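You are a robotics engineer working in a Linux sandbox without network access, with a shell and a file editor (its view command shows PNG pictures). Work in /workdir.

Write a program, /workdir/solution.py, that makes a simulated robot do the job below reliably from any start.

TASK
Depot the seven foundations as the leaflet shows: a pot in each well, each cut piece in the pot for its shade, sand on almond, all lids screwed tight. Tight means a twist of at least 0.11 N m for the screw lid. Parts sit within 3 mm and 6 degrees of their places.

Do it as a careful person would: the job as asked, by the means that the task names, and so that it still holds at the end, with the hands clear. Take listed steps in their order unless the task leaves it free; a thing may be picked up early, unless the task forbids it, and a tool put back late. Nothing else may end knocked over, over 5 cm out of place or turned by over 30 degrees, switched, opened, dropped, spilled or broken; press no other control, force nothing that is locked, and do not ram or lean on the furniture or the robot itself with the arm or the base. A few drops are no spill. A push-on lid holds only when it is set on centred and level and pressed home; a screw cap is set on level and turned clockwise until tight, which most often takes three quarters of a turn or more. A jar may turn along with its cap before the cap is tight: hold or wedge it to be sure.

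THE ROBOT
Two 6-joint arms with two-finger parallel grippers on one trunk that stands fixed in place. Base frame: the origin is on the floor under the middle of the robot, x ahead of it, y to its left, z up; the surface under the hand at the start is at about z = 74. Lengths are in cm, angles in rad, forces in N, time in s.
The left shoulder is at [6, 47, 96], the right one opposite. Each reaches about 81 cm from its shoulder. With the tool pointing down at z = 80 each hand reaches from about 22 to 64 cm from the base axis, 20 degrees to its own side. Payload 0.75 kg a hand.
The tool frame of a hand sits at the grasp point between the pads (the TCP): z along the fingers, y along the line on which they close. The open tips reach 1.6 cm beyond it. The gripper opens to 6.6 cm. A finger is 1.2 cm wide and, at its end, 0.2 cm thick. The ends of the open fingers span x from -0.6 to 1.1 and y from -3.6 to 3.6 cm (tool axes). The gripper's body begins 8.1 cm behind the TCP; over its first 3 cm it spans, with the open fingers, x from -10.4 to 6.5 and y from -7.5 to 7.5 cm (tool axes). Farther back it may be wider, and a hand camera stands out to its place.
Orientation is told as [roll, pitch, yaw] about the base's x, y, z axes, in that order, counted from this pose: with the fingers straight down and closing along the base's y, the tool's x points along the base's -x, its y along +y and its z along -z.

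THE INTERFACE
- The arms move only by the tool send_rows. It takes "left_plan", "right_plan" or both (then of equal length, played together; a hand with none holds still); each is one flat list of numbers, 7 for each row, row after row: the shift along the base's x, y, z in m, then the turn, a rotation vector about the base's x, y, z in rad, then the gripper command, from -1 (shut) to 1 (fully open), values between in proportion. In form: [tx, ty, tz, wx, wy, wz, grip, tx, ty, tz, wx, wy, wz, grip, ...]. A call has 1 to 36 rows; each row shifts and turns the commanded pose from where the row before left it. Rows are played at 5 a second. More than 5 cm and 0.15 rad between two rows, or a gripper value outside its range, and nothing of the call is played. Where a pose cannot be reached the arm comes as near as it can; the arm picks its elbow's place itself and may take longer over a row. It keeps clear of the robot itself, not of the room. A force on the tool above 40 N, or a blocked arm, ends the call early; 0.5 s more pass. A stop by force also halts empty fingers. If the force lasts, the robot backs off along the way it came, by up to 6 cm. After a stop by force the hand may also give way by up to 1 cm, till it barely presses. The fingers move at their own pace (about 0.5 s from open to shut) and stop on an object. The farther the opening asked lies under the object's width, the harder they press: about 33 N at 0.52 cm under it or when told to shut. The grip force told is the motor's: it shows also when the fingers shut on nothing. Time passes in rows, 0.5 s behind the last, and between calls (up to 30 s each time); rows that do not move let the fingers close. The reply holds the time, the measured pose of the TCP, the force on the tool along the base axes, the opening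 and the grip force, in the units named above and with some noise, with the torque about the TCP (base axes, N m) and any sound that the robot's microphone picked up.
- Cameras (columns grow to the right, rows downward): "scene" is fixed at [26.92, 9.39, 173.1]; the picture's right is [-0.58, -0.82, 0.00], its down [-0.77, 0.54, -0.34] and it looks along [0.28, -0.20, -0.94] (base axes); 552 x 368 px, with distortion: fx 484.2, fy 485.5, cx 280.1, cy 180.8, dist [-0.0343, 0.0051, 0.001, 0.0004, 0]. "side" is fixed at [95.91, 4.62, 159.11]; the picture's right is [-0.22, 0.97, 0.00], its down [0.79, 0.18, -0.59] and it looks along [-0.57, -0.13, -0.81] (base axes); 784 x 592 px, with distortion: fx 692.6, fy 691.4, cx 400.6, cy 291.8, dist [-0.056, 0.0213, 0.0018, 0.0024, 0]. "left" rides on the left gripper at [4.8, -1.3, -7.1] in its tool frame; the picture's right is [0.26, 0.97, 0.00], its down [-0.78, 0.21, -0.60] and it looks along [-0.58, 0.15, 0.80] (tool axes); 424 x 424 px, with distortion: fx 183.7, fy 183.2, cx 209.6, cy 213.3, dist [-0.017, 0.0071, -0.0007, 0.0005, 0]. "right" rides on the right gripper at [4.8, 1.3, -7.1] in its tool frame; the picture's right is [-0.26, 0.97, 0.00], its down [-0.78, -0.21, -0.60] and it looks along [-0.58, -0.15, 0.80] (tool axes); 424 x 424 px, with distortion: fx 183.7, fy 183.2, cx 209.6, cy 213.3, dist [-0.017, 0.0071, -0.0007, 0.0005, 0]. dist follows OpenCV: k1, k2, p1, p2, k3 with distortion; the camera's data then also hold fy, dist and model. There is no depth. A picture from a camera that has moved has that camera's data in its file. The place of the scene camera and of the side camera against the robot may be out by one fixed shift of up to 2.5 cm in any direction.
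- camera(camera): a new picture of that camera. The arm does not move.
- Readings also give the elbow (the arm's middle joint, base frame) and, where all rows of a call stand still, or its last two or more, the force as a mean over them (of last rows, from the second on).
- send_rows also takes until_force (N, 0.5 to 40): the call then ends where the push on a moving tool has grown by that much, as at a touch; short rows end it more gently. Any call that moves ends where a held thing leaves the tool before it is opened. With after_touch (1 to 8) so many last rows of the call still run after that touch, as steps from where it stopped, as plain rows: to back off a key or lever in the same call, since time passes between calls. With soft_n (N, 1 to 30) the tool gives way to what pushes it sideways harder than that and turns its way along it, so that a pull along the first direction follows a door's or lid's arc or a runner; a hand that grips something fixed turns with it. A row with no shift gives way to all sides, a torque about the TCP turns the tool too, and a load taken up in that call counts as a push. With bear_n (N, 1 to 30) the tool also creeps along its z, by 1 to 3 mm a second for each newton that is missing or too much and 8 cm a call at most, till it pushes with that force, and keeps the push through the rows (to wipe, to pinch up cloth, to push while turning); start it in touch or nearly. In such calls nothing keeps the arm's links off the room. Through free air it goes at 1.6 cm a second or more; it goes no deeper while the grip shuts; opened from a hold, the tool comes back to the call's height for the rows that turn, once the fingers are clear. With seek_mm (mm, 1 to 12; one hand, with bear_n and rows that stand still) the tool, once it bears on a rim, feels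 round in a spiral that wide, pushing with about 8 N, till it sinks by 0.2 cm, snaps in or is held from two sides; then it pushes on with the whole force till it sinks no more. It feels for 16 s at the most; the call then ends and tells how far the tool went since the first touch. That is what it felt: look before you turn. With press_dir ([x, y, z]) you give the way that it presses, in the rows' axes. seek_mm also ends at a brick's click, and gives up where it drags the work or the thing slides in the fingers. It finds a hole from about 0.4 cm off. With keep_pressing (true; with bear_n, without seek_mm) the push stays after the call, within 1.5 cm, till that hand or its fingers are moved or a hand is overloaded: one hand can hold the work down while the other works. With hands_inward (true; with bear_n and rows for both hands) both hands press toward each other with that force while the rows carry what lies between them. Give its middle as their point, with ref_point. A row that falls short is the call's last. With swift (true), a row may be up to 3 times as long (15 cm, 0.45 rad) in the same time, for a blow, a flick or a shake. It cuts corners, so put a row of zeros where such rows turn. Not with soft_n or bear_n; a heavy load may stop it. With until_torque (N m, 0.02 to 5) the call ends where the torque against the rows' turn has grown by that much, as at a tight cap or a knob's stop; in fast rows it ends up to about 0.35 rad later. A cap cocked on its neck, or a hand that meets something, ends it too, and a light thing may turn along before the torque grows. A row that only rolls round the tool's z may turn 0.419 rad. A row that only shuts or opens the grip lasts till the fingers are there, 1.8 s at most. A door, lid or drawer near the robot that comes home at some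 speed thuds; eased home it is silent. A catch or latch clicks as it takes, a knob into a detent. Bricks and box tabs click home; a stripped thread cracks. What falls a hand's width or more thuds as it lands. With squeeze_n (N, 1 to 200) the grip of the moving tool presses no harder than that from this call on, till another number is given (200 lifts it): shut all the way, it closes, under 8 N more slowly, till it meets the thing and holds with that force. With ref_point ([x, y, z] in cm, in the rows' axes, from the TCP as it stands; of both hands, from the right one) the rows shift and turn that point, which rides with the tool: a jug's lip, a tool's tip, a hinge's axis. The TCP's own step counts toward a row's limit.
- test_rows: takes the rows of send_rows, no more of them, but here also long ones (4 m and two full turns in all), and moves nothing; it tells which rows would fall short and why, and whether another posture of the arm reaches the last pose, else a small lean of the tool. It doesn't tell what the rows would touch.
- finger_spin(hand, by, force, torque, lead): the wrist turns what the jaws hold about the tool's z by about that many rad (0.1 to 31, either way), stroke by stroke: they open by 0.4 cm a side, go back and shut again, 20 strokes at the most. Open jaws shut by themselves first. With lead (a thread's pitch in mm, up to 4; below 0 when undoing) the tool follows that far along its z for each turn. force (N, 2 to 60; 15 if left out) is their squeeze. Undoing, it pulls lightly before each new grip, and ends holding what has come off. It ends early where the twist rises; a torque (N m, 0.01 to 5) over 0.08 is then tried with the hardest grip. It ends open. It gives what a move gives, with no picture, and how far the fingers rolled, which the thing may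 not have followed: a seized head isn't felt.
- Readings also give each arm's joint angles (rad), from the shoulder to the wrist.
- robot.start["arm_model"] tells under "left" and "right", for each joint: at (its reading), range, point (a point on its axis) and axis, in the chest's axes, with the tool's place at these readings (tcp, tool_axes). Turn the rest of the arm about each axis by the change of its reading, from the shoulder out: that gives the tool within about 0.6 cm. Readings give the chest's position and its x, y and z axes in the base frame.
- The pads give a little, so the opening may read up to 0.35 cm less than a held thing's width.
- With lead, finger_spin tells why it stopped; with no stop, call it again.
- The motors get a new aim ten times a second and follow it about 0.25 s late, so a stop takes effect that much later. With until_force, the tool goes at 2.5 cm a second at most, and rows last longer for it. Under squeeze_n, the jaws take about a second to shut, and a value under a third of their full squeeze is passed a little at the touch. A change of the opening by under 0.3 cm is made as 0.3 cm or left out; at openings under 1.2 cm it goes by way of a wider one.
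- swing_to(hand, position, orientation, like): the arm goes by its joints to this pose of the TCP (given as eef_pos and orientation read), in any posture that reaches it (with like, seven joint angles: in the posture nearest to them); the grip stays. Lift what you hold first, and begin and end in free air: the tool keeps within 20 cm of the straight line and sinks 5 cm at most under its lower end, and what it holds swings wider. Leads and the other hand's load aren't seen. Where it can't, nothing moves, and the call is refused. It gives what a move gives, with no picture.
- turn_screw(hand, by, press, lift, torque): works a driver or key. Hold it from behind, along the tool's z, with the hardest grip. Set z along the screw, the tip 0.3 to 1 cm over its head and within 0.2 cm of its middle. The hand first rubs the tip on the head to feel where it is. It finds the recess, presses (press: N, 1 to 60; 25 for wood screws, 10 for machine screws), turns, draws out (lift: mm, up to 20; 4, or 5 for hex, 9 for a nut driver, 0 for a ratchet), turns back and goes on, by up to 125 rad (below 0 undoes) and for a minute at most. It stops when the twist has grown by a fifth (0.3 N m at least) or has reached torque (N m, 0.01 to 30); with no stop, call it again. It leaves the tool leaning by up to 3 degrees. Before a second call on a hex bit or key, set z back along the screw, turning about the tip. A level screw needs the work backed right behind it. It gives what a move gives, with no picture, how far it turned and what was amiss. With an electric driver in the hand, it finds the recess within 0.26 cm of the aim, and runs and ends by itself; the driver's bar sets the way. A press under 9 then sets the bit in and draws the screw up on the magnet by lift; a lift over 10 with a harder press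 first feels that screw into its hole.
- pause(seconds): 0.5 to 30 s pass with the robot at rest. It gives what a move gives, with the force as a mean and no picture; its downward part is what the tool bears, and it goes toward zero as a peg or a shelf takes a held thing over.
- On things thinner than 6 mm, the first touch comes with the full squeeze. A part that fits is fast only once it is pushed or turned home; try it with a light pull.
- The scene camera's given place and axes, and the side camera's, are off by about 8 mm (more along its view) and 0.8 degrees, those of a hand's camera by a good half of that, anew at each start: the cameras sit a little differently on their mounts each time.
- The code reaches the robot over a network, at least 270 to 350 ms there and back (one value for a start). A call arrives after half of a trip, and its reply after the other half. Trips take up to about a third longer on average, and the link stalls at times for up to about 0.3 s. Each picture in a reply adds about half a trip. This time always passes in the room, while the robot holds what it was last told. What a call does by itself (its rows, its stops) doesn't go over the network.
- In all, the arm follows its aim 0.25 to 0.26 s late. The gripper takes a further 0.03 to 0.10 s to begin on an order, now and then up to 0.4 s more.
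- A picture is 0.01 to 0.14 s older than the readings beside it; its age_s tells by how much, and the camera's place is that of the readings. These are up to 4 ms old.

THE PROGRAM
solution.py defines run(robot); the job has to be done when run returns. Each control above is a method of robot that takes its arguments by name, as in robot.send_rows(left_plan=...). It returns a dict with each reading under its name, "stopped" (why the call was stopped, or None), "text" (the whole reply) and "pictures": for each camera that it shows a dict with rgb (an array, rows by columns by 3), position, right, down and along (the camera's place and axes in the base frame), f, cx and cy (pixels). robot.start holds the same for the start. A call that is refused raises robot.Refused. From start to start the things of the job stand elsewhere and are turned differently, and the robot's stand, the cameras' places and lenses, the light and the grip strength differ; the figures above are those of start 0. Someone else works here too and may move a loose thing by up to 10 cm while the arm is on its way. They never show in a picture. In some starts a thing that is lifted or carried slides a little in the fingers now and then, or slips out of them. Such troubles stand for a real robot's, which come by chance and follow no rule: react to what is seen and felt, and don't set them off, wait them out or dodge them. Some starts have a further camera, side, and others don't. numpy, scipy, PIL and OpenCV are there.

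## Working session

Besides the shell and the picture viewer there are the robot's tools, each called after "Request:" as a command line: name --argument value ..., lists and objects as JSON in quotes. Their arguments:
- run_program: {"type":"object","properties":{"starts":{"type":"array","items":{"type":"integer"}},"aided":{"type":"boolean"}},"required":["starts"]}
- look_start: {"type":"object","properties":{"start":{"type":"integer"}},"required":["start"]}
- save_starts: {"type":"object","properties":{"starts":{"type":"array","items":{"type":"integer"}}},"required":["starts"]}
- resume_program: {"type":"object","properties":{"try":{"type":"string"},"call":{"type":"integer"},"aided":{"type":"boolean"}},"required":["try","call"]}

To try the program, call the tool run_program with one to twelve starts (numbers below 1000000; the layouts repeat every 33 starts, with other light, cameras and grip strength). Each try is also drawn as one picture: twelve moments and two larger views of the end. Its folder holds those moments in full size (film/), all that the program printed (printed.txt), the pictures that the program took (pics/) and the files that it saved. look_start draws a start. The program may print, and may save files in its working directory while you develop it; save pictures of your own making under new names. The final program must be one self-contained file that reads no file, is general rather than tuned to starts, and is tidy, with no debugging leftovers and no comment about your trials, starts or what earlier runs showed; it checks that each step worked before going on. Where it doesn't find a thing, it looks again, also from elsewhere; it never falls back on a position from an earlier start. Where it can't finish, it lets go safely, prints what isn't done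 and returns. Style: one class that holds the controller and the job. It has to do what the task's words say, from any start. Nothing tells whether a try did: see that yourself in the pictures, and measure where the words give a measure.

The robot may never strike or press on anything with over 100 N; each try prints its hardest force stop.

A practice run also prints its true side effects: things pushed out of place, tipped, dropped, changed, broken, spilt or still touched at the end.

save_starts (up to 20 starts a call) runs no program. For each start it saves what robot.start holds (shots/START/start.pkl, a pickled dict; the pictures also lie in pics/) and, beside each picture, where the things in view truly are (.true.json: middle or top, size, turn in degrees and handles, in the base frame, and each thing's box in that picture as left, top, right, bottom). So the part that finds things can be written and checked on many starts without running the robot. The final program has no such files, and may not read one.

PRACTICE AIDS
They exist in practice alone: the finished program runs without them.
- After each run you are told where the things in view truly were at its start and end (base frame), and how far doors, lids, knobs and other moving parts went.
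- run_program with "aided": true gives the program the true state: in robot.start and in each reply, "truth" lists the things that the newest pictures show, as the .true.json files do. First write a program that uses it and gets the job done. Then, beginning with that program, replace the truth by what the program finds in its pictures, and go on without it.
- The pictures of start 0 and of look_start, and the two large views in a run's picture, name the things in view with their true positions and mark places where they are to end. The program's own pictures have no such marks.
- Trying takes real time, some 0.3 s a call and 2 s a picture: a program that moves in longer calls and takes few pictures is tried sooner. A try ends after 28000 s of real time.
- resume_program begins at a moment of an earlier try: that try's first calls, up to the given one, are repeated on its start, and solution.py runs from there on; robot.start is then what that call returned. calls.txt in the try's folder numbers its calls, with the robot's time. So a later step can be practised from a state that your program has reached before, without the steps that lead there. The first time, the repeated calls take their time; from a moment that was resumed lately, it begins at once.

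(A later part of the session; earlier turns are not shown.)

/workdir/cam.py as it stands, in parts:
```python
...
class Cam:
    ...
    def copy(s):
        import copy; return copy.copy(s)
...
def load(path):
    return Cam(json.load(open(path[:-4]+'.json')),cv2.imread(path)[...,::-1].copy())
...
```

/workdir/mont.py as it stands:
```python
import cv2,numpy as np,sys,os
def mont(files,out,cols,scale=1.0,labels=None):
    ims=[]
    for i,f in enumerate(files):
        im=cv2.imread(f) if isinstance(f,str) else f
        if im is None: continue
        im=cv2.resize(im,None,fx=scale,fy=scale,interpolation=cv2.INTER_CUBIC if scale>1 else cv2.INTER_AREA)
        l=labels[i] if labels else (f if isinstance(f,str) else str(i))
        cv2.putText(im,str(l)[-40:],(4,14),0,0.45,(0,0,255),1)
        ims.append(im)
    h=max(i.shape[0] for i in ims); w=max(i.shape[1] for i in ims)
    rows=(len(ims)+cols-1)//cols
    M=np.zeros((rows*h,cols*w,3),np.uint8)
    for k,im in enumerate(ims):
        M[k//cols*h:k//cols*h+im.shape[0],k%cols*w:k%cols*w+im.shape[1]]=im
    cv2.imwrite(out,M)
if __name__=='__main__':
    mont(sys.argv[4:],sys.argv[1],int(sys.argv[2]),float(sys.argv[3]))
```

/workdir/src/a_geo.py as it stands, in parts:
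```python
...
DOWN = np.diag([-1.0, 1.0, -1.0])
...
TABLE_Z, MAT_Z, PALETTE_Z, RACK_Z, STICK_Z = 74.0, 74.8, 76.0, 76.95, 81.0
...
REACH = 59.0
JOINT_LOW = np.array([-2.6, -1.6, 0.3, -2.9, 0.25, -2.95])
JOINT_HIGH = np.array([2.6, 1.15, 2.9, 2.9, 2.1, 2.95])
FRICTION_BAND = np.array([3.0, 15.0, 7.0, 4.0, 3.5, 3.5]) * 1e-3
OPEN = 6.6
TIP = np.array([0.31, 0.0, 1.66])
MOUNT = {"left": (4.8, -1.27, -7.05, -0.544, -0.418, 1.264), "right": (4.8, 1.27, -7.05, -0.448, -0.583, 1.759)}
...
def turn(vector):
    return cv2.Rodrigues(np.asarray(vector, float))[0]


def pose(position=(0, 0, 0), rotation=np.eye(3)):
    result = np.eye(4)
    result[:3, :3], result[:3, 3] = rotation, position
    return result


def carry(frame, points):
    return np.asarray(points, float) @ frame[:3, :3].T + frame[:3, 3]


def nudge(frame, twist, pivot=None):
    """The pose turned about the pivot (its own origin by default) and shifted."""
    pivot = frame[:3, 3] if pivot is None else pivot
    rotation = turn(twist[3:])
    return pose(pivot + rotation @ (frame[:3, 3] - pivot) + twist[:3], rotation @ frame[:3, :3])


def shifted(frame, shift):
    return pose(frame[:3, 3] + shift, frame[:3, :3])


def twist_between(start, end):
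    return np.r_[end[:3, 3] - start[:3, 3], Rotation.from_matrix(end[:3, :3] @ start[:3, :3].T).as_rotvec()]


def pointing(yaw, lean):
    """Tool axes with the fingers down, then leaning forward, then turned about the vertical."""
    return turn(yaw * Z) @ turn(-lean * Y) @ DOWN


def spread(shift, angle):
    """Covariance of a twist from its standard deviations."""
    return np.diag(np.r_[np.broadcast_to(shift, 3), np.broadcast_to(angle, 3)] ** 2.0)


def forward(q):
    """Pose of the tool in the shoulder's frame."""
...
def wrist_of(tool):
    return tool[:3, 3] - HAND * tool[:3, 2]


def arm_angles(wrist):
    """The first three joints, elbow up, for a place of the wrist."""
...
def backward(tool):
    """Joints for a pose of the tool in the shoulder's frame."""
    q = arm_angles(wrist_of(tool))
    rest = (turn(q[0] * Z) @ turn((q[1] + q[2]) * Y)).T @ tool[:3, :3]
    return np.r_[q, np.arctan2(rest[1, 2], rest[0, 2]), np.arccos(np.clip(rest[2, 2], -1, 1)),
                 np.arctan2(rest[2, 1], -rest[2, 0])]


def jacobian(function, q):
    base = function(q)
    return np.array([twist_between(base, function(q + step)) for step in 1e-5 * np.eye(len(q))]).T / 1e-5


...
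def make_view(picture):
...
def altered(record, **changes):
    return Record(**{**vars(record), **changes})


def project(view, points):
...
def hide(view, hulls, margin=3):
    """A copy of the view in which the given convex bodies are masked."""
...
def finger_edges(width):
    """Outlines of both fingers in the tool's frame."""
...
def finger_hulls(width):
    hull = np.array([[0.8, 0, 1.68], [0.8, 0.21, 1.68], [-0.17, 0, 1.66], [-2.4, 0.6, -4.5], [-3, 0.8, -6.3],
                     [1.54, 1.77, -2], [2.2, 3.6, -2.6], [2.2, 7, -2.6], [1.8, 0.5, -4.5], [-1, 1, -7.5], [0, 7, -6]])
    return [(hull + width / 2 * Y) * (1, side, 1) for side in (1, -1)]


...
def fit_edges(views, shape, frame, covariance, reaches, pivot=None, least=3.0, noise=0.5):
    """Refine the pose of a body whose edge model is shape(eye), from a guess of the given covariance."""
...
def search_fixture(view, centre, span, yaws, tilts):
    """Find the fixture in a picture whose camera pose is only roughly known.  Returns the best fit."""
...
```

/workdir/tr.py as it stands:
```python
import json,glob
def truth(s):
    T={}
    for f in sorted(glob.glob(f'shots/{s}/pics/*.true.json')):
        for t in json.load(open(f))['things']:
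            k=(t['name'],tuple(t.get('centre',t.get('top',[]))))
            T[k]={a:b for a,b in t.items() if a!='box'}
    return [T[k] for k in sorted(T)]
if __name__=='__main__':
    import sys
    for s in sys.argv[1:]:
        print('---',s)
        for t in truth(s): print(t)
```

```bash
cd /workdir; cat > src/c_ctl.py <<'E'


class Depotter:
    """Controls both arms and does the job."""

    def __init__(self, robot):
        self.robot = robot
        self.arms = [self.make_arm(name) for name in ("left", "right")]
        self.left, self.right = self.arms
        self.things = []

    # ------------------------------------------------------------ arm model

    def make_arm(self, name):
        start = self.robot.start
        shoulder = np.array(start["arm_model"][name]["point"][1]) + start["chest position"]
        arm = Record(name=name, shoulder=shoulder, base=pose(shoulder), grip=OPEN, held=None,
                     mount=pose(MOUNT[name][:3], turn(MOUNT[name][3:])), errors=np.zeros(15),
                     error_covariance=np.diag(np.r_[[0.05] * 6, [2.5] * 3, LOCAL_ERROR] ** 2),
                     lag=np.zeros(6), lag_variance=np.full(6, 0.01 ** 2))
        self.read(arm, start)
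        arm.aim = forward(arm.q)
        return arm

    @staticmethod
    def read(arm, reply):
        axes = Rotation.from_euler("xyz", reply[arm.name + "_orientation"]).as_matrix() @ DOWN
        arm.q = backward(pose(np.array(reply[arm.name + "_eef_pos"]) - arm.shoulder, axes))
        arm.width = reply[arm.name + "_gripper_width"]

    @staticmethod
    def tool(arm, q=None, errors=None):
        """True pose of the tool.  The errors are joint offsets, a shift of the arm and a local twist."""
        errors = arm.errors if errors is None else errors
        nominal = arm.base @ forward((arm.q if q is None else q) + errors[:6])
        return nudge(shifted(nominal, errors[6:9]), errors[9:])

    @staticmethod
    def joints(arm, tool):
        nominal = shifted(nudge(tool, -arm.errors[9:]), -arm.errors[6:9])
        return backward(inv(arm.base) @ nominal) - arm.errors[:6]

    def reaches(self, arm, tool, reach=REACH):
        if norm(wrist_of(tool) - arm.base[:3, 3] - arm.errors[6:9]) > reach + 1.2:
            return False
        q = self.joints(arm, tool)
        return bool(norm(wrist_of(forward(q))) < reach and (q > JOINT_LOW).all() and (q < JOINT_HIGH).all())

    # ------------------------------------------------------------ motion

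    def play(self, arm, path, width=None, hold=0, free=True, **options):
        """Follow a list of joint vectors, leading each joint by its friction.  True unless stopped."""
        arm.grip = arm.grip if width is None else float(np.clip(width, 0, OPEN))
        grip = 2 * arm.grip / OPEN - 1
        start, here, side, rows = arm.q, arm.q, np.zeros(6), []
        before = self.tool(arm)
        for q in path:
            moving = np.abs(q - here) > 0.0007
            side, here = np.where(moving, np.sign(q - here), side), np.where(moving, q, here)
            aim = forward(here + arm.lag + FRICTION_BAND * side)
            step = twist_between(arm.aim, aim)
            count = int(max(norm(step[:3]) / 4.5, norm(step[3:]) / 0.14)) + 1
            rows += [[*step[:3] / 100 / count, *step[3:] / count, grip]] * count
            arm.aim = aim
        rows += [[0] * 6 + [grip]] * max(hold, not rows)
        stopped = None
        for first in range(0, len(rows), 36):
            plan = [float(value) for row in rows[first:first + 36] for value in row]
            arm.reply = self.robot.send_rows(**{arm.name + "_plan": plan}, **options)
            stopped = arm.reply["stopped"]
            if stopped:
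                break
        self.read(arm, arm.reply)
        arm.side = side
        if stopped:
            arm.aim = forward(arm.q + arm.lag)
            arm.lag_variance = arm.lag_variance + 0.01 ** 2
        elif free:
            arm.lag_variance = arm.lag_variance + (0.02 * norm(arm.q - start)) ** 2 + 0.0005 ** 2
            gain = (side != 0) * arm.lag_variance / (arm.lag_variance + (0.0015 if hold else 0.01) ** 2)
            arm.lag = arm.lag + gain * (here - arm.q)
            arm.lag_variance = arm.lag_variance * (1 - gain)
        self.forget_local_error(arm, twist_between(before, self.tool(arm)))
        return not stopped

    @staticmethod
    def forget_local_error(arm, travel):
        keep = np.r_[np.ones(9), np.full(6, np.exp(-norm(travel[:3]) / 15 - norm(travel[3:]) / 1.0))]
        arm.errors = arm.errors * keep
        arm.error_covariance = arm.error_covariance * np.outer(keep, keep)
        arm.error_covariance[9:, 9:] += np.diag(LOCAL_ERROR ** 2 * (1 - keep[9:] ** 2))

    @staticmethod
    def fractions(twist, step, ease):
        """Stations along a stretch, closer together toward its end if it is to be eased."""
        length = max(norm(twist[:3]) / step, norm(twist[3:]) / (0.035 * step))
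        stations = np.linspace(0, 1, int(length * (1.6 if ease else 1)) + 2)[1:]
        return np.sin(stations * np.pi / 2) if ease else stations

    def line(self, arm, targets, step=2.0):
        """Joint path along straight lines through the target poses."""
        path, start = [], self.tool(arm)
        for index, target in enumerate(targets):
            twist = twist_between(start, target)
            path += [self.joints(arm, nudge(start, part * twist))
                     for part in self.fractions(twist, step, index == len(targets) - 1)]
            start = target
        return path

    def sweep(self, arm, start, end):
        """Joint path between two poses on which the wrist goes straight."""
        first, last = self.joints(arm, start), self.joints(arm, end)
        wrists = wrist_of(forward(first)), wrist_of(forward(last))
        size = np.r_[wrists[1] - wrists[0], np.abs(last - first)[3:].max(), 0, 0]
        return [np.r_[arm_angles(wrists[0] + part * size[:3]), (first + part * (last - first))[3:]]
                for part in self.fractions(size, 3.6, True)]

    def move(self, arm, *targets, step=2.0, **options):
        return self.play(arm, self.line(arm, targets, step), **options)

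    # ------------------------------------------------------------ calibration

    def picture(self, name):
        return make_view(self.robot.camera(camera=name)["pictures"][name])

    def hand_view(self, arm, view=None, q=None):
        """The hand camera's picture at its pose in the work frame, with the fingers masked."""
        view = altered(view or self.picture(arm.name), pose=arm.mount)
        return altered(hide(view, finger_hulls(arm.width)), pose=self.tool(arm, q) @ arm.mount)

    def register(self, arm, view, q=None, search=False):
        """Correct the arm's model by where the view shows the fixture.  Returns the corrected view."""
        sensitivity = jacobian(lambda errors: self.tool(arm, q, errors), arm.errors)
        covariance = sensitivity @ arm.error_covariance @ sensitivity.T
        pivot = self.tool(arm, q)[:3, 3]
        if search:
            found = search_fixture(view, np.zeros(2), 9, np.radians([-6, -3, 0, 3, 6]), np.radians([-4, 0, 4]))
            fit = fit_edges([view], fixture_edges, found.pose, spread(2.0, 0.08), (2, 1.5), pivot)
            fit.twist = twist_between(pose(pivot), fit.pose @ pose(pivot))
        else:
            doubt = 25 * np.sqrt(np.trace(covariance[:3, :3])) + 200 * np.sqrt(np.trace(covariance[3:, 3:]))
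            reaches = [reach for reach in (10, 7, 5, 4) if reach < 2 * doubt] + [3, 2, 1.5]
            fit = fit_edges([view], fixture_edges, np.eye(4), 4 * covariance, reaches, pivot)
        view.fit = fit
        if fit.matched < (150 if search else 30) or fit.share < (0.6 if search else 0.45):
            return altered(view, registered=False)
        noise = inv(fit.information + inv(spread(10.0, 1.0))) + spread(0.01, 0.0005)
        seen = fit.twist if search else inv(fit.information + inv(spread(10.0, 1.0))) @ inv(fit.covariance) @ fit.twist
        gain = arm.error_covariance @ sensitivity.T @ inv(covariance + noise)
        arm.errors = arm.errors - gain @ seen
        arm.error_covariance = arm.error_covariance - gain @ sensitivity @ arm.error_covariance
        return altered(view, pose=self.tool(arm, q) @ arm.mount, registered=True)

    def look(self, arm):
        return self.register(arm, self.hand_view(arm))

    def find_fixture(self):
        """Set the work frame from a fixed camera."""
        for name in ("scene", "side"):
            if name in self.robot.start["pictures"]:
                view = self.picture(name)
                fit = search_fixture(view, np.array([48.0, 0.0]), 28, np.radians(np.arange(-45, 46, 3)), [0])
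                if fit.share > 0.4:
                    yaw = np.arctan2(fit.pose[1, 0], fit.pose[0, 0])
                    work = pose(carry(fit.pose, PALETTE_Z * Z) * (1, 1, 0), turn(yaw * Z))
                    for arm in self.arms:
                        arm.base = inv(work) @ pose(arm.shoulder)
                    return altered(view, pose=inv(fit.pose) @ view.pose)

    def park(self, arm):
        spot = carry(arm.base, (28, 0, 2))
        self.play(arm, self.sweep(arm, self.tool(arm), pose(spot, arm.base[:3, :3] @ DOWN)))

    def survey_poses(self, arm):
        """Poses from which the hand camera sees the fixture and this arm's half of the table."""
        side = 1 if arm is self.left else -1
        for x, y, z, yaw, lean in ((-13, 9, 93, 0, 0), (-17, 8, 90, -45, 10), (-8, 12, 88, -80, 10), (-4, 22, 92, -90, 0),
                                   (-19, 27, 93, -15, 0), (-4, 29, 93, -15, 0), (8, 27, 94, -20, 15), (-3, 12, 86, -10, 15)):
            options = (pose((x - back, side * (y + back), z), pointing(np.radians(side * yaw), np.radians(lean)))
                       for back in range(15))
            yield next(tool for tool in options if self.reaches(arm, tool))

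    def calibrate(self, arm):
        """Tour the survey poses; find the camera's mount from the fingers and the arm's errors from the fixture."""
        shots = []
        for target in self.survey_poses(arm):
            self.play(arm, self.sweep(arm, self.tool(arm), target), width=OPEN, hold=3)
            shots.append((self.picture(arm.name), arm.q))
        backdrop = np.percentile([view.grey for view, _ in shots], 75, axis=0).astype(np.float32)
        fingers = fit_edges([altered(shots[0][0], pose=arm.mount, grey=backdrop)], lambda eye: finger_edges(OPEN),
                            np.eye(4), spread(0.4, 0.005), (18, 14, 10, 6, 4, 3, 2, 2), arm.mount[:3, 3], least=6)
        arm.mount = inv(fingers.pose) @ arm.mount
        print(arm.name, "fingers", fingers.matched, round(fingers.share, 2), fingers.twist.round(3))
        for index, (view, q) in enumerate(shots):
            self.forget_local_error(arm, np.full(6, 100.0))
            view = self.register(arm, self.hand_view(arm, view, q), q, search=index < 3)
            print("   ", view.registered, view.fit.matched, round(view.fit.share, 2), view.fit.twist.round(3))
        self.forget_local_error(arm, np.full(6, 100.0))
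        return [self.hand_view(arm, view, q) for view, q in shots]
E
sed -i 's/^OPEN = 6.6/LOCAL_ERROR = np.array([0.05, 0.05, 0.05, 0.003, 0.003, 0.003])\nOPEN = 6.6/' src/a_geo.py
cat > src/z_rec.py <<'E'


import pickle, traceback
class Rec:
    def __init__(s, robot):
        s.r = robot; s.start = robot.start; s.Refused = robot.Refused; s.log = [('start', {}, robot.start)]
    def __getattr__(s, name):
        def call(**kw):
            out = getattr(s.r, name)(**kw); s.log.append((name, kw, out)); return out
        return call
    def save(s):
        pickle.dump(s.log, open('log.pkl', 'wb'))
np.set_printoptions(precision=3, suppress=True, linewidth=200)
def run(robot):
    rec = Rec(robot); keep = {}
    try:
        main(rec, keep)
    except Exception:
        traceback.print_exc(file=__import__('sys').stdout)
    rec.save(); pickle.dump(keep, open('keep.pkl', 'wb'))
E
cat > e4.py <<'E'


def main(robot, keep):
    d = Depotter(robot)
    keep['scene'] = d.find_fixture()
    T = robot.start['truth']; T = T['things'] if isinstance(T, dict) else T
    org = np.array([t['centre'] for t in T if 'cut' in t['name']]).mean(0) * (1, 1, 0) - (9.5, 0, 0)
    keep['org'] = org; keep['moves'] = []; keep['close'] = []
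    rng = np.random.default_rng(0)
    d.park(d.right)
    for arm in d.arms:
        keep['survey' + arm.name] = d.calibrate(arm)
        kind = 'pot' if arm is d.left else 'lid'
        things = [t for t in T if kind in t['name']] + [t for t in T if ('cocoa' if arm is d.left else 'honey') in t['name']]
        for t in things:
            P = np.array(t['centre']) - org; az = np.arctan2(*(P - arm.base[:3, 3])[1::-1]); n = 0
            if 'cut' not in t['name']: d.play(arm, d.sweep(arm, d.tool(arm), shifted(d.tool(arm), (90 - d.tool(arm)[2, 3]) * Z)))
            for k in range(60):
                R = pointing(az + rng.uniform(-.9, .9) * (0.5 if P[0] > 5 else 1), rng.uniform(0, .4 + k * .01))
                tool = pose(P + (5.0 if n < 2 else 3.8) * Z - R @ TIP + R @ np.array([1.5, 0, 0]) * (n == 0), R)
                if not d.reaches(arm, tool) or (abs(P[1]) < 24 and abs(P[0] - 9.5) < 7 and 'cut' not in t['name']): continue
                if n == 0:
                    up = shifted(tool, (90 - tool[2, 3]) * Z)
                    if not d.reaches(arm, up): continue
                    d.play(arm, d.sweep(arm, d.tool(arm), up))
                path = d.line(arm, [tool]); lag = arm.lag.copy()
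                d.play(arm, path, hold=1); qs = [arm.q]; side = arm.side; aim = arm.aim
                for w in (1, 3):
                    d.play(arm, [], hold=w, free=False); qs.append(arm.q)
                keep['moves'].append((arm.name, path, side, aim, qs, lag))
                v = d.look(arm); keep['close'].append((arm.name, t, altered(v, rgb=v.rgb.astype(np.uint8), grey=None), d.tool(arm)))
                print(arm.name, t['name'], v.registered, v.fit.matched, round(v.fit.share, 2), v.fit.twist, (qs[-1] - path[-1]) * 1000)
                n += 1
                if n == 3: break
            d.move(arm, shifted(d.tool(arm), 5 * Z))
        d.park(arm)
E
cat > mk.sh <<'E'
#!/bin/bash
# usage: mk.sh main.py  -> practice build
cd /workdir; cat src/a_geo.py src/b_*.py src/c_*.py src/d_*.py $1 src/z_rec.py 2>/dev/null > solution.py; python -c "import ast;ast.parse(open('/workdir/solution.py').read())"; wc -l solution.py
E
chmod +x mk.sh; ./mk.sh e4.py
```

```text
568 solution.py
```

Request:
run_program --starts '[0]' --aided true

```text
start 0: the program ran to its end; ended at 334 s after 186 calls; force stops 0; side effects: none; picture: runs/009_start0/film.png
truly, at the start (base frame, cm): square pot middle [50.1, 22.6, 75.2], turned 67.0 degrees; square pot middle [35.1, -8.8, 76.0], turned -148.0 degrees; square pot middle [62.9, 23.1, 75.2], turned -46.0 degrees; square pot middle [42.5, 12.4, 76.0], turned 16.0 degrees; square pot middle [51.0, 13.2, 76.0], turned 163.0 degrees; square pot middle [31.7, -2.0, 75.7], turned -167.0 degrees; cut cocoa piece middle [57.6, 4.5, 81.6], turned -90.0 degrees; cut chestnut piece middle [57.6, -0.5, 81.5], turned -90.0 degrees; cut amber piece middle [57.6, -5.5, 81.5], turned -90.0 degrees; cut toffee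 piece middle [57.6, -10.5, 81.5], turned -90.0 degrees; cut honey piece middle [57.6, -15.5, 81.5], turned -90.0 degrees; cut almond piece middle [57.6, -20.5, 81.5], turned -90.0 degrees; cut sand piece middle [57.6, -25.5, 81.5], turned -90.0 degrees; screw lid middle [36.5, -35.5, 75.3], turned -96.0 degrees; screw lid middle [50.0, -34.8, 75.3], turned -90.0 degrees; screw lid middle [43.2, -34.8, 75.3], turned -90.0 degrees
truly, at the end (base frame, cm): square pot middle [50.1, 22.6, 75.2], turned 67.0 degrees; square pot middle [35.1, -8.8, 76.0], turned -148.0 degrees; square pot middle [62.9, 23.1, 75.2], turned -46.0 degrees; square pot middle [42.5, 12.4, 76.0], turned 16.0 degrees; square pot middle [51.0, 13.2, 76.0], turned 163.0 degrees; square pot middle [31.7, -2.0, 75.7], turned -167.0 degrees; cut cocoa piece middle [57.6, 4.5, 81.6], turned -90.0 degrees; cut chestnut piece middle [57.6, -0.5, 81.5], turned -90.0 degrees; cut amber piece middle [57.6, -5.5, 81.5], turned -90.0 degrees; cut toffee piece middle [57.6, -10.5, 81.5], turned -90.0 degrees; cut honey piece middle [57.6, -15.5, 81.5], turned -90.0 degrees; cut almond piece middle [57.6, -20.5, 81.5], turned -90.0 degrees; cut sand piece middle [57.6, -25.5, 81.5], turned -90.0 degrees; screw lid middle [36.5, -35.5, 75.3], turned -96.0 degrees; screw lid middle [50.0, -34.8, 75.3], turned -90.0 degrees; screw lid middle [43.2, -34.8, 75.3], turned -90.0 degrees
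081  0.003 -0.003  0.004] [  5.105   8.696 -20.145 -19.328  22.435  14.814]
left cut cocoa piece True 112 0.73 [ 0.109  0.041  0.047 -0.001  0.001 -0.001] [ -0.771  -3.816  16.99   -1.681 -15.913   0.977]
left cut cocoa piece True 107 0.66 [ 0.086 -0.02  -0.011  0.002  0.003  0.002] [  2.511  13.236 -26.168  -2.734  14.891   0.087]
left cut cocoa piece True 63 0.58 [ 0.04   0.018  0.083 -0.002  0.005  0.   ] [  0.123  -3.67   18.997   3.558 -15.139   0.73 ]
right fingers 110 0.98 [-0.793  0.041  0.309  0.005 -0.013 -0.005]
    True 268 0.78 [ 0.484 -0.265  0.025  0.046  0.03  -0.082]
    True 401 0.77 [ 0.185  0.276 -0.224 -0.007  0.003 -0.002]
    True 422 0.79 [ 0.119  0.186 -0.056 -0.009  0.009 -0.009]
    True 469 0.77 [ 0.206  0.26  -0.113 -0.001  0.001  0.002]
    True 138 0.64 [-0.142  0.064  0.031  0.003  0.001  0.   ]
    True 44 0.56 [-0.041 -0.293 -0.074 -0.01   0.002  0.004]
    True 108 0.64 [ 0.114  0.184 -0.06  -0.     0.003 -0.007]
    True 280 0.81 [-0.08   0.076  0.028  0.004  0.003  0.008]
right screw lid True 463 0.76 [-0.381 -0.251  0.403 -0.011  0.016 -0.007] [ 4.527  1.741  9.492 -7.415  4.645  7.495]
right screw lid True 437 0.71 [-0.029  0.025 -0.019  0.    -0.003 -0.001] [  1.994   1.812  -0.568  10.627 -15.802 -12.   ]
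right screw lid True 32 0.89 [-0.196  0.106 -0.024  0.004 -0.001  0.002] [ 14.79   -9.125  13.693 -39.205 -11.174  36.974]
right screw lid True 48 0.53 [ 0.062  0.094  0.047  0.001  0.001 -0.002] [-1.199  0.29   2.51   4.611 -2.393 -8.871]
right screw lid True 73 0.75 [ 0.081  0.107 -0.026 -0.002  0.001  0.001] [  6.241 -10.742  13.433 -11.049 -24.522   5.319]
right screw lid True 66 0.74 [ 0.011  0.027  0.021 -0.     0.001 -0.   ] [ -5.029   7.337  -6.378  16.793  14.018 -13.574]
right screw lid True 49 0.89 [ 0.064  0.049 -0.062  0.002  0.001  0.001] [  1.629   3.3    14.081 -11.636  -4.946  14.524]
right screw lid True 63 0.62 [-0.057  0.012  0.039  0.     0.002 -0.002] [-10.675   4.401  -8.253  34.233  10.182 -39.771]
right screw lid True 422 0.67 [ 0.035  0.008 -0.011  0.003 -0.001  0.003] [ -4.616  11.087 -14.137   5.883  22.838  -4.975]
right cut honey piece True 120 0.48 [ 0.166  0.069 -0.029 -0.003  0.002  0.002] [-1.319 -0.295  0.882  8.7   -5.666 -7.137]
right cut honey piece True 202 0.66 [0.074 0.02  0.065 0.002 0.004 0.003] [ -2.184  11.9   -20.151   7.943  22.847   4.738]
right cut honey piece True 116 0.55 [ 0.088  0.063 -0.049 -0.001  0.005  0.001] [  0.391  -9.577  14.948   1.1   -11.723  -9.49 ]
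```

```bash
cd /workdir; head -12 runs/009_start0/printed.txt; cat > dv.py <<'E'
import pickle,time,sys,glob
exec(open('/workdir/src/a_geo.py').read())
for _f in sorted(glob.glob('/workdir/src/[bcd]_*.py')): _src=globals().get('_src','')+open(_f).read()
exec(_src)
from mont import mont
from tr import truth
np.set_printoptions(precision=2,suppress=True,linewidth=220)
def lk(run,name='keep'): return pickle.load(open(glob.glob(f'/workdir/runs/{run}*')[0]+f'/{name}.pkl','rb'))
def fullview(v):
    rgb=v.rgb.astype(np.float32); return altered(v,rgb=rgb,grey=rgb.mean(2))
def crop(v,P,half=3.0,size=420,gain=1.0,marks=()):
    uv=project(v,np.array(P,float)); w=v.focal[0]*half/((P-v.pose[:3,3])@v.pose[:3,2]); sc=size/2/w
    M=np.array([[sc,0,size/2-uv[0]*sc],[0,sc,size/2-uv[1]*sc]]); im=cv2.warpAffine(v.rgb.astype(np.float32),M,(size,size),flags=cv2.INTER_CUBIC)
    if gain!=1: im=(im-np.median(im.reshape(-1,3),0))*gain+110
    im=np.clip(im,0,255).astype(np.uint8)
    for Q,col in marks:
        for u in (project(v,Q) if Q.shape[-1]==3 else Q): cv2.circle(im,tuple((M@np.r_[u,1]).round().astype(int).tolist()),1,col,-1)
    return im[...,::-1].copy()
E
cat > t14.py <<'E'
from dv import *
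np.set_printoptions(precision=1)
K=lk('009')
for n,path,side,aim,qs,lag in K['moves']:
    qa=backward(aim); e=qs[-1]-(qa-FRICTION_BAND*side)
    print(n[0],'q',qs[-1].round(2),'reach %.1f'%norm(wrist_of(aim)),'e',(e*1000).round(),'cart',twist_between(forward(qa-FRICTION_BAND*side),forward(qs[-1]))*([10]*3+[1000]*3),'creep',((qs[2]-qs[0])*1000).round())
E
python t14.py
```

```text
left fingers 109 0.97 [ 0.315 -0.105 -0.335  0.009 -0.003  0.004]
    True 288 0.79 [ 0.778  0.278 -0.058 -0.003  0.016  0.011]
    True 378 0.75 [ 0.071 -0.144 -0.201  0.007 -0.002  0.003]
    True 431 0.77 [ 0.216 -0.019 -0.032  0.004  0.006  0.002]
    True 510 0.8 [ 0.067 -0.006 -0.073  0.003  0.001 -0.001]
    True 170 0.73 [-0.022  0.052 -0.043 -0.    -0.004 -0.002]
    True 62 0.85 [-0.06   0.058  0.     0.     0.    -0.001]
    True 88 0.65 [ 0.107  0.107  0.025 -0.     0.004  0.003]
    True 269 0.82 [ 0.011 -0.035 -0.034  0.003  0.001 -0.003]
left square pot False 18 1.0 [-0.005  0.249 -0.019  0.004 -0.005 -0.002] [  5.408  -8.879  16.094 -10.158  -5.512   6.719]
left square pot True 405 0.67 [-0.158  0.168 -0.001 -0.     0.001 -0.001] [ -1.203  17.662 -28.002   1.172  35.061   1.583]
left square pot False 10 1.0 [-0.007  0.075 -0.021  0.002 -0.001 -0.004] [ -4.434 -22.066  29.457  14.718 -43.486 -10.252]
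l q [-0.5  0.6  1.6  0.   0.9 -0.3] reach 47.5 e [  7.  -5.  19. -19.  -2.  16.] cart [-5.   3.2 -2.8 -6.4 18.3  1.4] creep [ 1.  1.  1. -0. -1.  1.]
l q [-0.5  0.7  1.3 -0.   1.1  0.8] reach 51.4 e [  5.  12. -11. -17.  35.  16.] cart [-4.8  1.9 -3.3  4.2 39.2 -4.6] creep [-0.  0. -1.  0.  0. -0.]
l q [-0.6  0.5  1.7  0.4  0.6 -1. ] reach 43.9 e [  0. -10.  20.  -2.  -9.   6.] cart [-4.1  1.9 -0.5 -0.1  3.5 -7. ] creep [-0. -1.  0. -0.  1. -0.]
l q [-1.1  0.9  1.   0.1  1.  -0.2] reach 56.0 e [  5.   4.  17. -19.  -3.  14.] cart [-2.3  4.3 -8.4 10.8 20.8 -3.6] creep [ -0.   2.   8.   1. -10.  -1.]
l q [-1.1  0.9  1.   0.   0.9 -0.1] reach 55.4 e [  3.   7.  11. -25.   2.  23.] cart [-3.7  3.3 -9.  12.2 23.7 -9.8] creep [ 0. -2.  3.  0. -3.  0.]
l q [-1.1  0.9  0.9  0.1  1.  -0.4] reach 57.3 e [  4.  -3.  27. -14. -11.  13.] cart [-2.2  4.2 -7.1  8.5 15.2 -6.4] creep [-0. -0. -1.  0.  0. -0.]
l q [-0.4  1.   0.8  0.   1.2 -0.1] reach 57.5 e [  5.   1.  16. -17.   0.  10.] cart [-4.1  1.8 -6.1 -6.6 22.1 -1. ] creep [-1.  1.  2.  2. -0. -1.]
l q [-0.5  0.9  1.1  0.2  0.9 -0.6] reach 54.8 e [  2.  -0.  22. -18.  -8.  17.] cart [-5.5  0.8 -7.7 -3.  21.  -9. ] creep [-0.  0. -2. -0.  2.  0.]
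l q [-0.4  0.9  0.9  0.1  1.  -0.2] reach 56.8 e [  1.   2.  17. -17.  -2.  10.] cart [-5.2  0.  -7.1 -5.4 21.8 -3.2] creep [ 0. -0.  1.  0. -2. -0.]
l q [-0.8  0.6  1.6  0.1  0.9 -0.4] reach 46.6 e [  6.  -1.  13. -14.   2.  17.] cart [-2.8  4.2 -3.1  3.5 16.8 -2.6] creep [-1.  1.  1.  3. -0. -3.]
l q [-0.7  0.6  1.6 -0.3  0.8  0.9] reach 46.5 e [  7.   8. -10. -21.  39.  13.] cart [-3.9  2.  -1.7  4.1 38.4 -3.4] creep [ 0.  1. -2.  0.  1. -0.]
l q [-0.8  0.6  1.5  0.   0.9 -0. ] reach 48.2 e [  5.   1.  10. -16.   5.  19.] cart [-3.   3.3 -3.3  2.8 18.5 -4.9] creep [-1.  1. -1.  3. -0. -3.]
l q [-1.1  0.8  1.1  0.   1.2 -0.8] reach 54.1 e [ 2.  1. 18. -7. -4.  3.] cart [-2.7  4.2 -5.9 11.  13.1  1. ] creep [ 1.  2. -0. -2.  0.  1.]
l q [-1.1  0.9  1.   0.   1.3 -0.7] reach 55.9 e [ 2. -4. 23. -8. -9.  7.] cart [-2.5  3.4 -4.5  5.  11.5 -2.6] creep [ 0.  0. -0.  1. -1.  2.]
l q [-1.1  0.8  1.2 -0.1  1.   0.3] reach 52.4 e [  7.   5.   3. -28.  14.  19.] cart [-2.9  3.1 -3.5  6.3 29.8 -1.1] creep [ 0. -2.  3. -0. -3. -1.]
l q [-0.7  0.9  0.8 -0.   1.1  0. ] reach 58.3 e [  3.   2.  23. -21.  -1.  12.] cart [-4.8  1.9 -9.9  2.8 28.5 -6.1] creep [ 2. -2.  5. -1. -3.  2.]
l q [-0.7  1.   0.6 -0.1  1.1  0.2] reach 59.1 e [  4.  17.  -8. -23.  17.  11.] cart [-3.   0.5 -9.4  0.9 31.1 -5.9] creep [-1.  2. -5.  3.  2. -2.]
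l q [-0.7  1.   0.7  0.1  1.  -0.2] reach 58.5 e [  5.  11.  18. -21.  -2.  13.] cart [ -3.8   2.5 -14.    6.1  31.   -5. ] creep [-0.  0. -1.  0.  0. -0.]
r q [ 0.1  0.2  2.4  0.6  0.5 -1.4] reach 27.9 e [-13.  -3.   3.  15.  34. -16.] cart [-5.4 -0.5  0.6 17.4 26.9  1.1] creep [ 1.  0.  0. -3.  0.  4.]
r q [ 0.3  0.2  2.2  0.2  0.6 -0.8] reach 31.9 e [-12.  -1.   2.  28.  18. -33.] cart [-3.3 -1.4  0.1 12.3 20.   0.8] creep [ 1.  1. -3. -3.  3.  5.]
r q [ 0.5  0.2  2.4 -0.4  0.4  1.2] reach 28.2 e [  2. -12.  18.  -8.   5.  -1.] cart [ -5.8  -3.3   0.  -10.4   6.5   8.4] creep [ 1.  1.  1. -2. -0.  3.]
r q [ 0.2  0.5  1.7  0.1  0.9 -0.4] reach 43.4 e [ -8.   2.   9.  23.   6. -19.] cart [-4.5 -1.  -3.2 13.5 19.7 -3.2] creep [ 1. -0.  3.  0. -3.  0.]
r q [ 0.3  0.4  2.  -0.1  0.4  0.4] reach 38.3 e [ -2.  -8.  19.  12. -16. -13.] cart [-3.7 -0.4 -0.7  6.1 -2.2  3.8] creep [ 0. -1.  0.  0.  1. -0.]
r q [ 0.2  0.5  1.9  0.1  0.6 -0.1] reach 41.5 e [ -7.  -0.  13.  29.  -2. -27.] cart [-4.1 -0.8 -2.9 12.6 11.9 -0.2] creep [-0.  1. -2. -0.  2. -0.]
r q [ 0.4  0.3  2.1 -0.2  0.6  0.9] reach 34.6 e [  3.  -6.  20. -11.  -6.  15.] cart [-5.7 -2.1 -2.2 -6.2  5.  -3.1] creep [-1.  3. -1.  4.  2. -4.]
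r q [ 0.3  0.4  1.9  0.1  0.8 -0.1] reach 39.6 e [ -7.  -3.  13.  20.   2. -21.] cart [-4.7 -1.2 -1.5 10.8 14.3  0.4] creep [-0.  1. -2. -0.  1.  0.]
r q [ 0.2  0.4  2.   0.4  0.7 -1.2] reach 36.6 e [-12.   7.   1.  26.  24. -25.] cart [-4.6 -1.2 -2.5 15.8 28.  -0.1] creep [-1.  1.  1.  2.  1. -3.]
r q [ 0.6  0.7  1.1 -0.1  1.   0.6] reach 54.5 e [ -3.   1.  25.   6. -18.  -6.] cart [-2.6 -2.  -8.4 -0.7  9.8  3.6] creep [ 1.  0.  1. -2. -0.  2.]
r q [ 0.5  0.8  0.9  0.2  1.2 -0.5] reach 57.4 e [-5. 14.  3. 17.  5. -3.] cart [-2.2 -1.2 -9.   3.9 26.5 -3.8] creep [-0. -1.  1.  1. -2. -1.]
r q [ 0.5  0.8  1.   0.1  1.1 -0.1] reach 55.8 e [ -4.   4.  17.  17.  -4. -12.] cart [-3.5 -1.5 -8.1  3.2 20.5  3.2] creep [ 1. -1. -0. -2. -1.  2.]
```

```bash
cd /workdir; cat > t15.py <<'E'
from dv import *
np.set_printoptions(precision=1)
def levers(q):
    R=turn(q[0]*Z)@turn(q[1]*Y); e=R@UPPER_ARM; R=R@turn(q[2]*Y); w=e+R[:,2]*30; R4=R@turn(q[3]*Z); R5=R4@turn(q[4]*Y); R6=R5@turn(q[5]*Z)
    hand=w+R5[:,2]*9-R6[:,0]*1.0; u=turn(q[0]*Z)[:,0]
    t2=(0.8*e@u/2+0.8*(e+w)@u/2+1.0*hand@u)/100; t3=(0.8*(w-e)@u/2+1.0*(hand-e)@u)/40
    m=np.cross(hand-w,[0,0,-1])/9
    return np.array([0,t2,t3,m@R[:,2],m@R4[:,1],m@R5[:,2]])
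K=lk('009'); L=lk('009','log'); st=L[0][2]
for h in('left','right'):
    A=[];B=[];I=[]
    for n,path,side,aim,qs,lag in K['moves']:
        if n!=h: continue
        qa=backward(aim); Ji=inv(jacobian(forward,qa)); Ji[:,3:]=Ji[:,3:]@aim[:3,:3]@DOWN; lv=levers(qa)
        for j in range(6):
            if abs(path[-1][j]-path[0][j])<0.02: continue
            a=np.zeros(24); a[:6]=Ji[j]*[100,100,100,1,1,1]; a[6+j]=1; a[12+j]=-side[j]; a[18+j]=lv[j]
            A.append(a); B.append((qs[-1]-qa)[j]*1000); I.append(j)
    A=np.array(A);B=np.array(B);I=np.array(I)
    for nm,sd in(('c,w,g',[10]*3+[30]*3+[1e-3]*6+[30]*6+[25]*6),('c,b,w,g',[10]*3+[30]*3+[5]*6+[30]*6+[25]*6)):
        sd=np.array(sd); x=np.linalg.solve(A.T@A/4+np.diag(1/sd**2),A.T@B/4); r=B-A@x
        print(h,nm,'rms',np.array([r[I==j].std() for j in range(6)]),'c',x[:6],'w',x[12:18],'b',x[6:12],'g',x[18:])
    print('    start ori',np.array(st[h+'_orientation'])*1000,st[h+'_eef_pos'], levers(backward(pose(np.array(st[h+'_eef_pos'])-[6,47 if h=='left' else -47,96],DOWN))).round(2)*100)
for s in range(12):
    st=pickle.load(open(f'shots/{s}/start.pkl','rb')); print([(st[h+'_eef_pos'],st[h+'_orientation']) for h in('left','right')])
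E
python t15.py
```

```text
left c,w,g rms [0.7 2.1 2.8 3.8 2.6 3.4] c [  1.   -1.3   9.5 -16.6 -12.9   0.9] w [ 3.3 13.7  6.6  1.2  3.1  4.1] b [-0.  0.  0.  0.  0. -0.] g [ 0.  20.1 10.3 19.8  4.7  2. ]
left c,b,w,g rms [0.6 2.1 2.7 3.5 2.1 3.4] c [  1.2  -1.4   7.4 -17.6 -12.4   1.6] w [ 3.5 13.6  6.7  1.5  3.7  4.5] b [-1.4 -0.5  1.   1.9  6.5 -0. ] g [ 0.  16.4  9.4 22.7 -3.7  1. ]
    start ori [14.  9. -3.] [34.53, 6.94, 98.57] [  0.  85. 106.  -9.   6.  -0.]
right c,w,g rms [1.  1.8 1.9 2.9 2.  5.4] c [  2.4   0.5   7.4  11.3 -16.5  -1.4] w [ 2.2 11.2  5.2  1.5  2.6  1.5] b [0. 0. 0. 0. 0. 0.] g [  0.   16.3  17.5  -0.6 -13.5   0.6]
right c,b,w,g rms [0.8 1.3 1.9 2.9 2.1 5. ] c [  3.6  -0.6   8.1  10.2 -17.9  -3.9] w [ 2.  11.7  5.2  0.8  2.5  1.1] b [ 3.7  6.6  1.8  1.2 -2.3  0.1] g [  0.    7.9  19.3   5.7 -12.3  -0.5]
    start ori [-9. 16.  4.] [41.91, -23.03, 98.84] [  0.  72. 106.   6.   9.  -0.]
[([34.53, 6.94, 98.57], [0.014, 0.009, -0.003]), ([41.91, -23.03, 98.84], [-0.009, 0.016, 0.004])]
[([38.5, 16.01, 98.47], [0.012, 0.011, -0.005]), ([30.18, -18.38, 108.17], [-0.012, 0.009, 0.002])]
[([34.3, 8.29, 103.91], [0.014, 0.009, -0.004]), ([35.52, -21.89, 106.47], [-0.009, 0.012, 0.004])]
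[([33.77, 10.02, 99.05], [0.012, 0.01, -0.003]), ([36.28, -20.59, 99.01], [-0.01, 0.01, 0.005])]
[([28.13, 6.35, 105.79], [0.014, 0.007, -0.004]), ([36.6, -20.05, 103.41], [-0.01, 0.013, 0.003])]
[([27.68, 8.23, 107.6], [0.012, 0.007, -0.004]), ([35.14, -22.46, 103.21], [-0.005, 0.011, 0.002])]
[([36.13, 20.87, 100.22], [0.01, 0.013, -0.002]), ([32.72, -13.18, 101.49], [-0.012, 0.009, 0.004])]
[([33.42, 11.21, 102.77], [0.012, 0.011, -0.003]), ([36.21, -20.64, 98.94], [-0.009, 0.011, 0.003])]
[([32.84, 12.94, 101.03], [0.011, 0.011, -0.001]), ([31.1, -16.6, 108.12], [-0.01, 0.009, 0.004])]
[([37.44, 18.38, 100.87], [0.008, 0.012, -0.004]), ([26.78, -10.73, 107.61], [-0.014, 0.007, 0.004])]
[([26.41, 11.79, 106.99], [0.014, 0.007, -0.004]), ([26.07, -12.39, 108.17], [-0.012, 0.009, 0.004])]
[([32.09, 14.78, 101.55], [0.014, 0.009, -0.003]), ([32.84, -12.8, 98.37], [-0.012, 0.009, 0.006])]
```

```bash
cd /workdir; cat > t16.py <<'E'
from dv import *
K=lk('009'); o=[];o2=[]
for n,t,v,tool in K['close']:
    P=np.array(t['centre'])-K['org']-[0.08,0,0]
    (o if 'pot' in t['name'] else o2).append(crop(v,P,3.0 if 'cut' not in t['name'] else 2.0,300,2.2 if 'cut' not in t['name'] else 1.3))
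mont(o,'v/a.png',6); mont(o2,'v/b.png',6)
E
python t16.py
```

```text
(no output)
```

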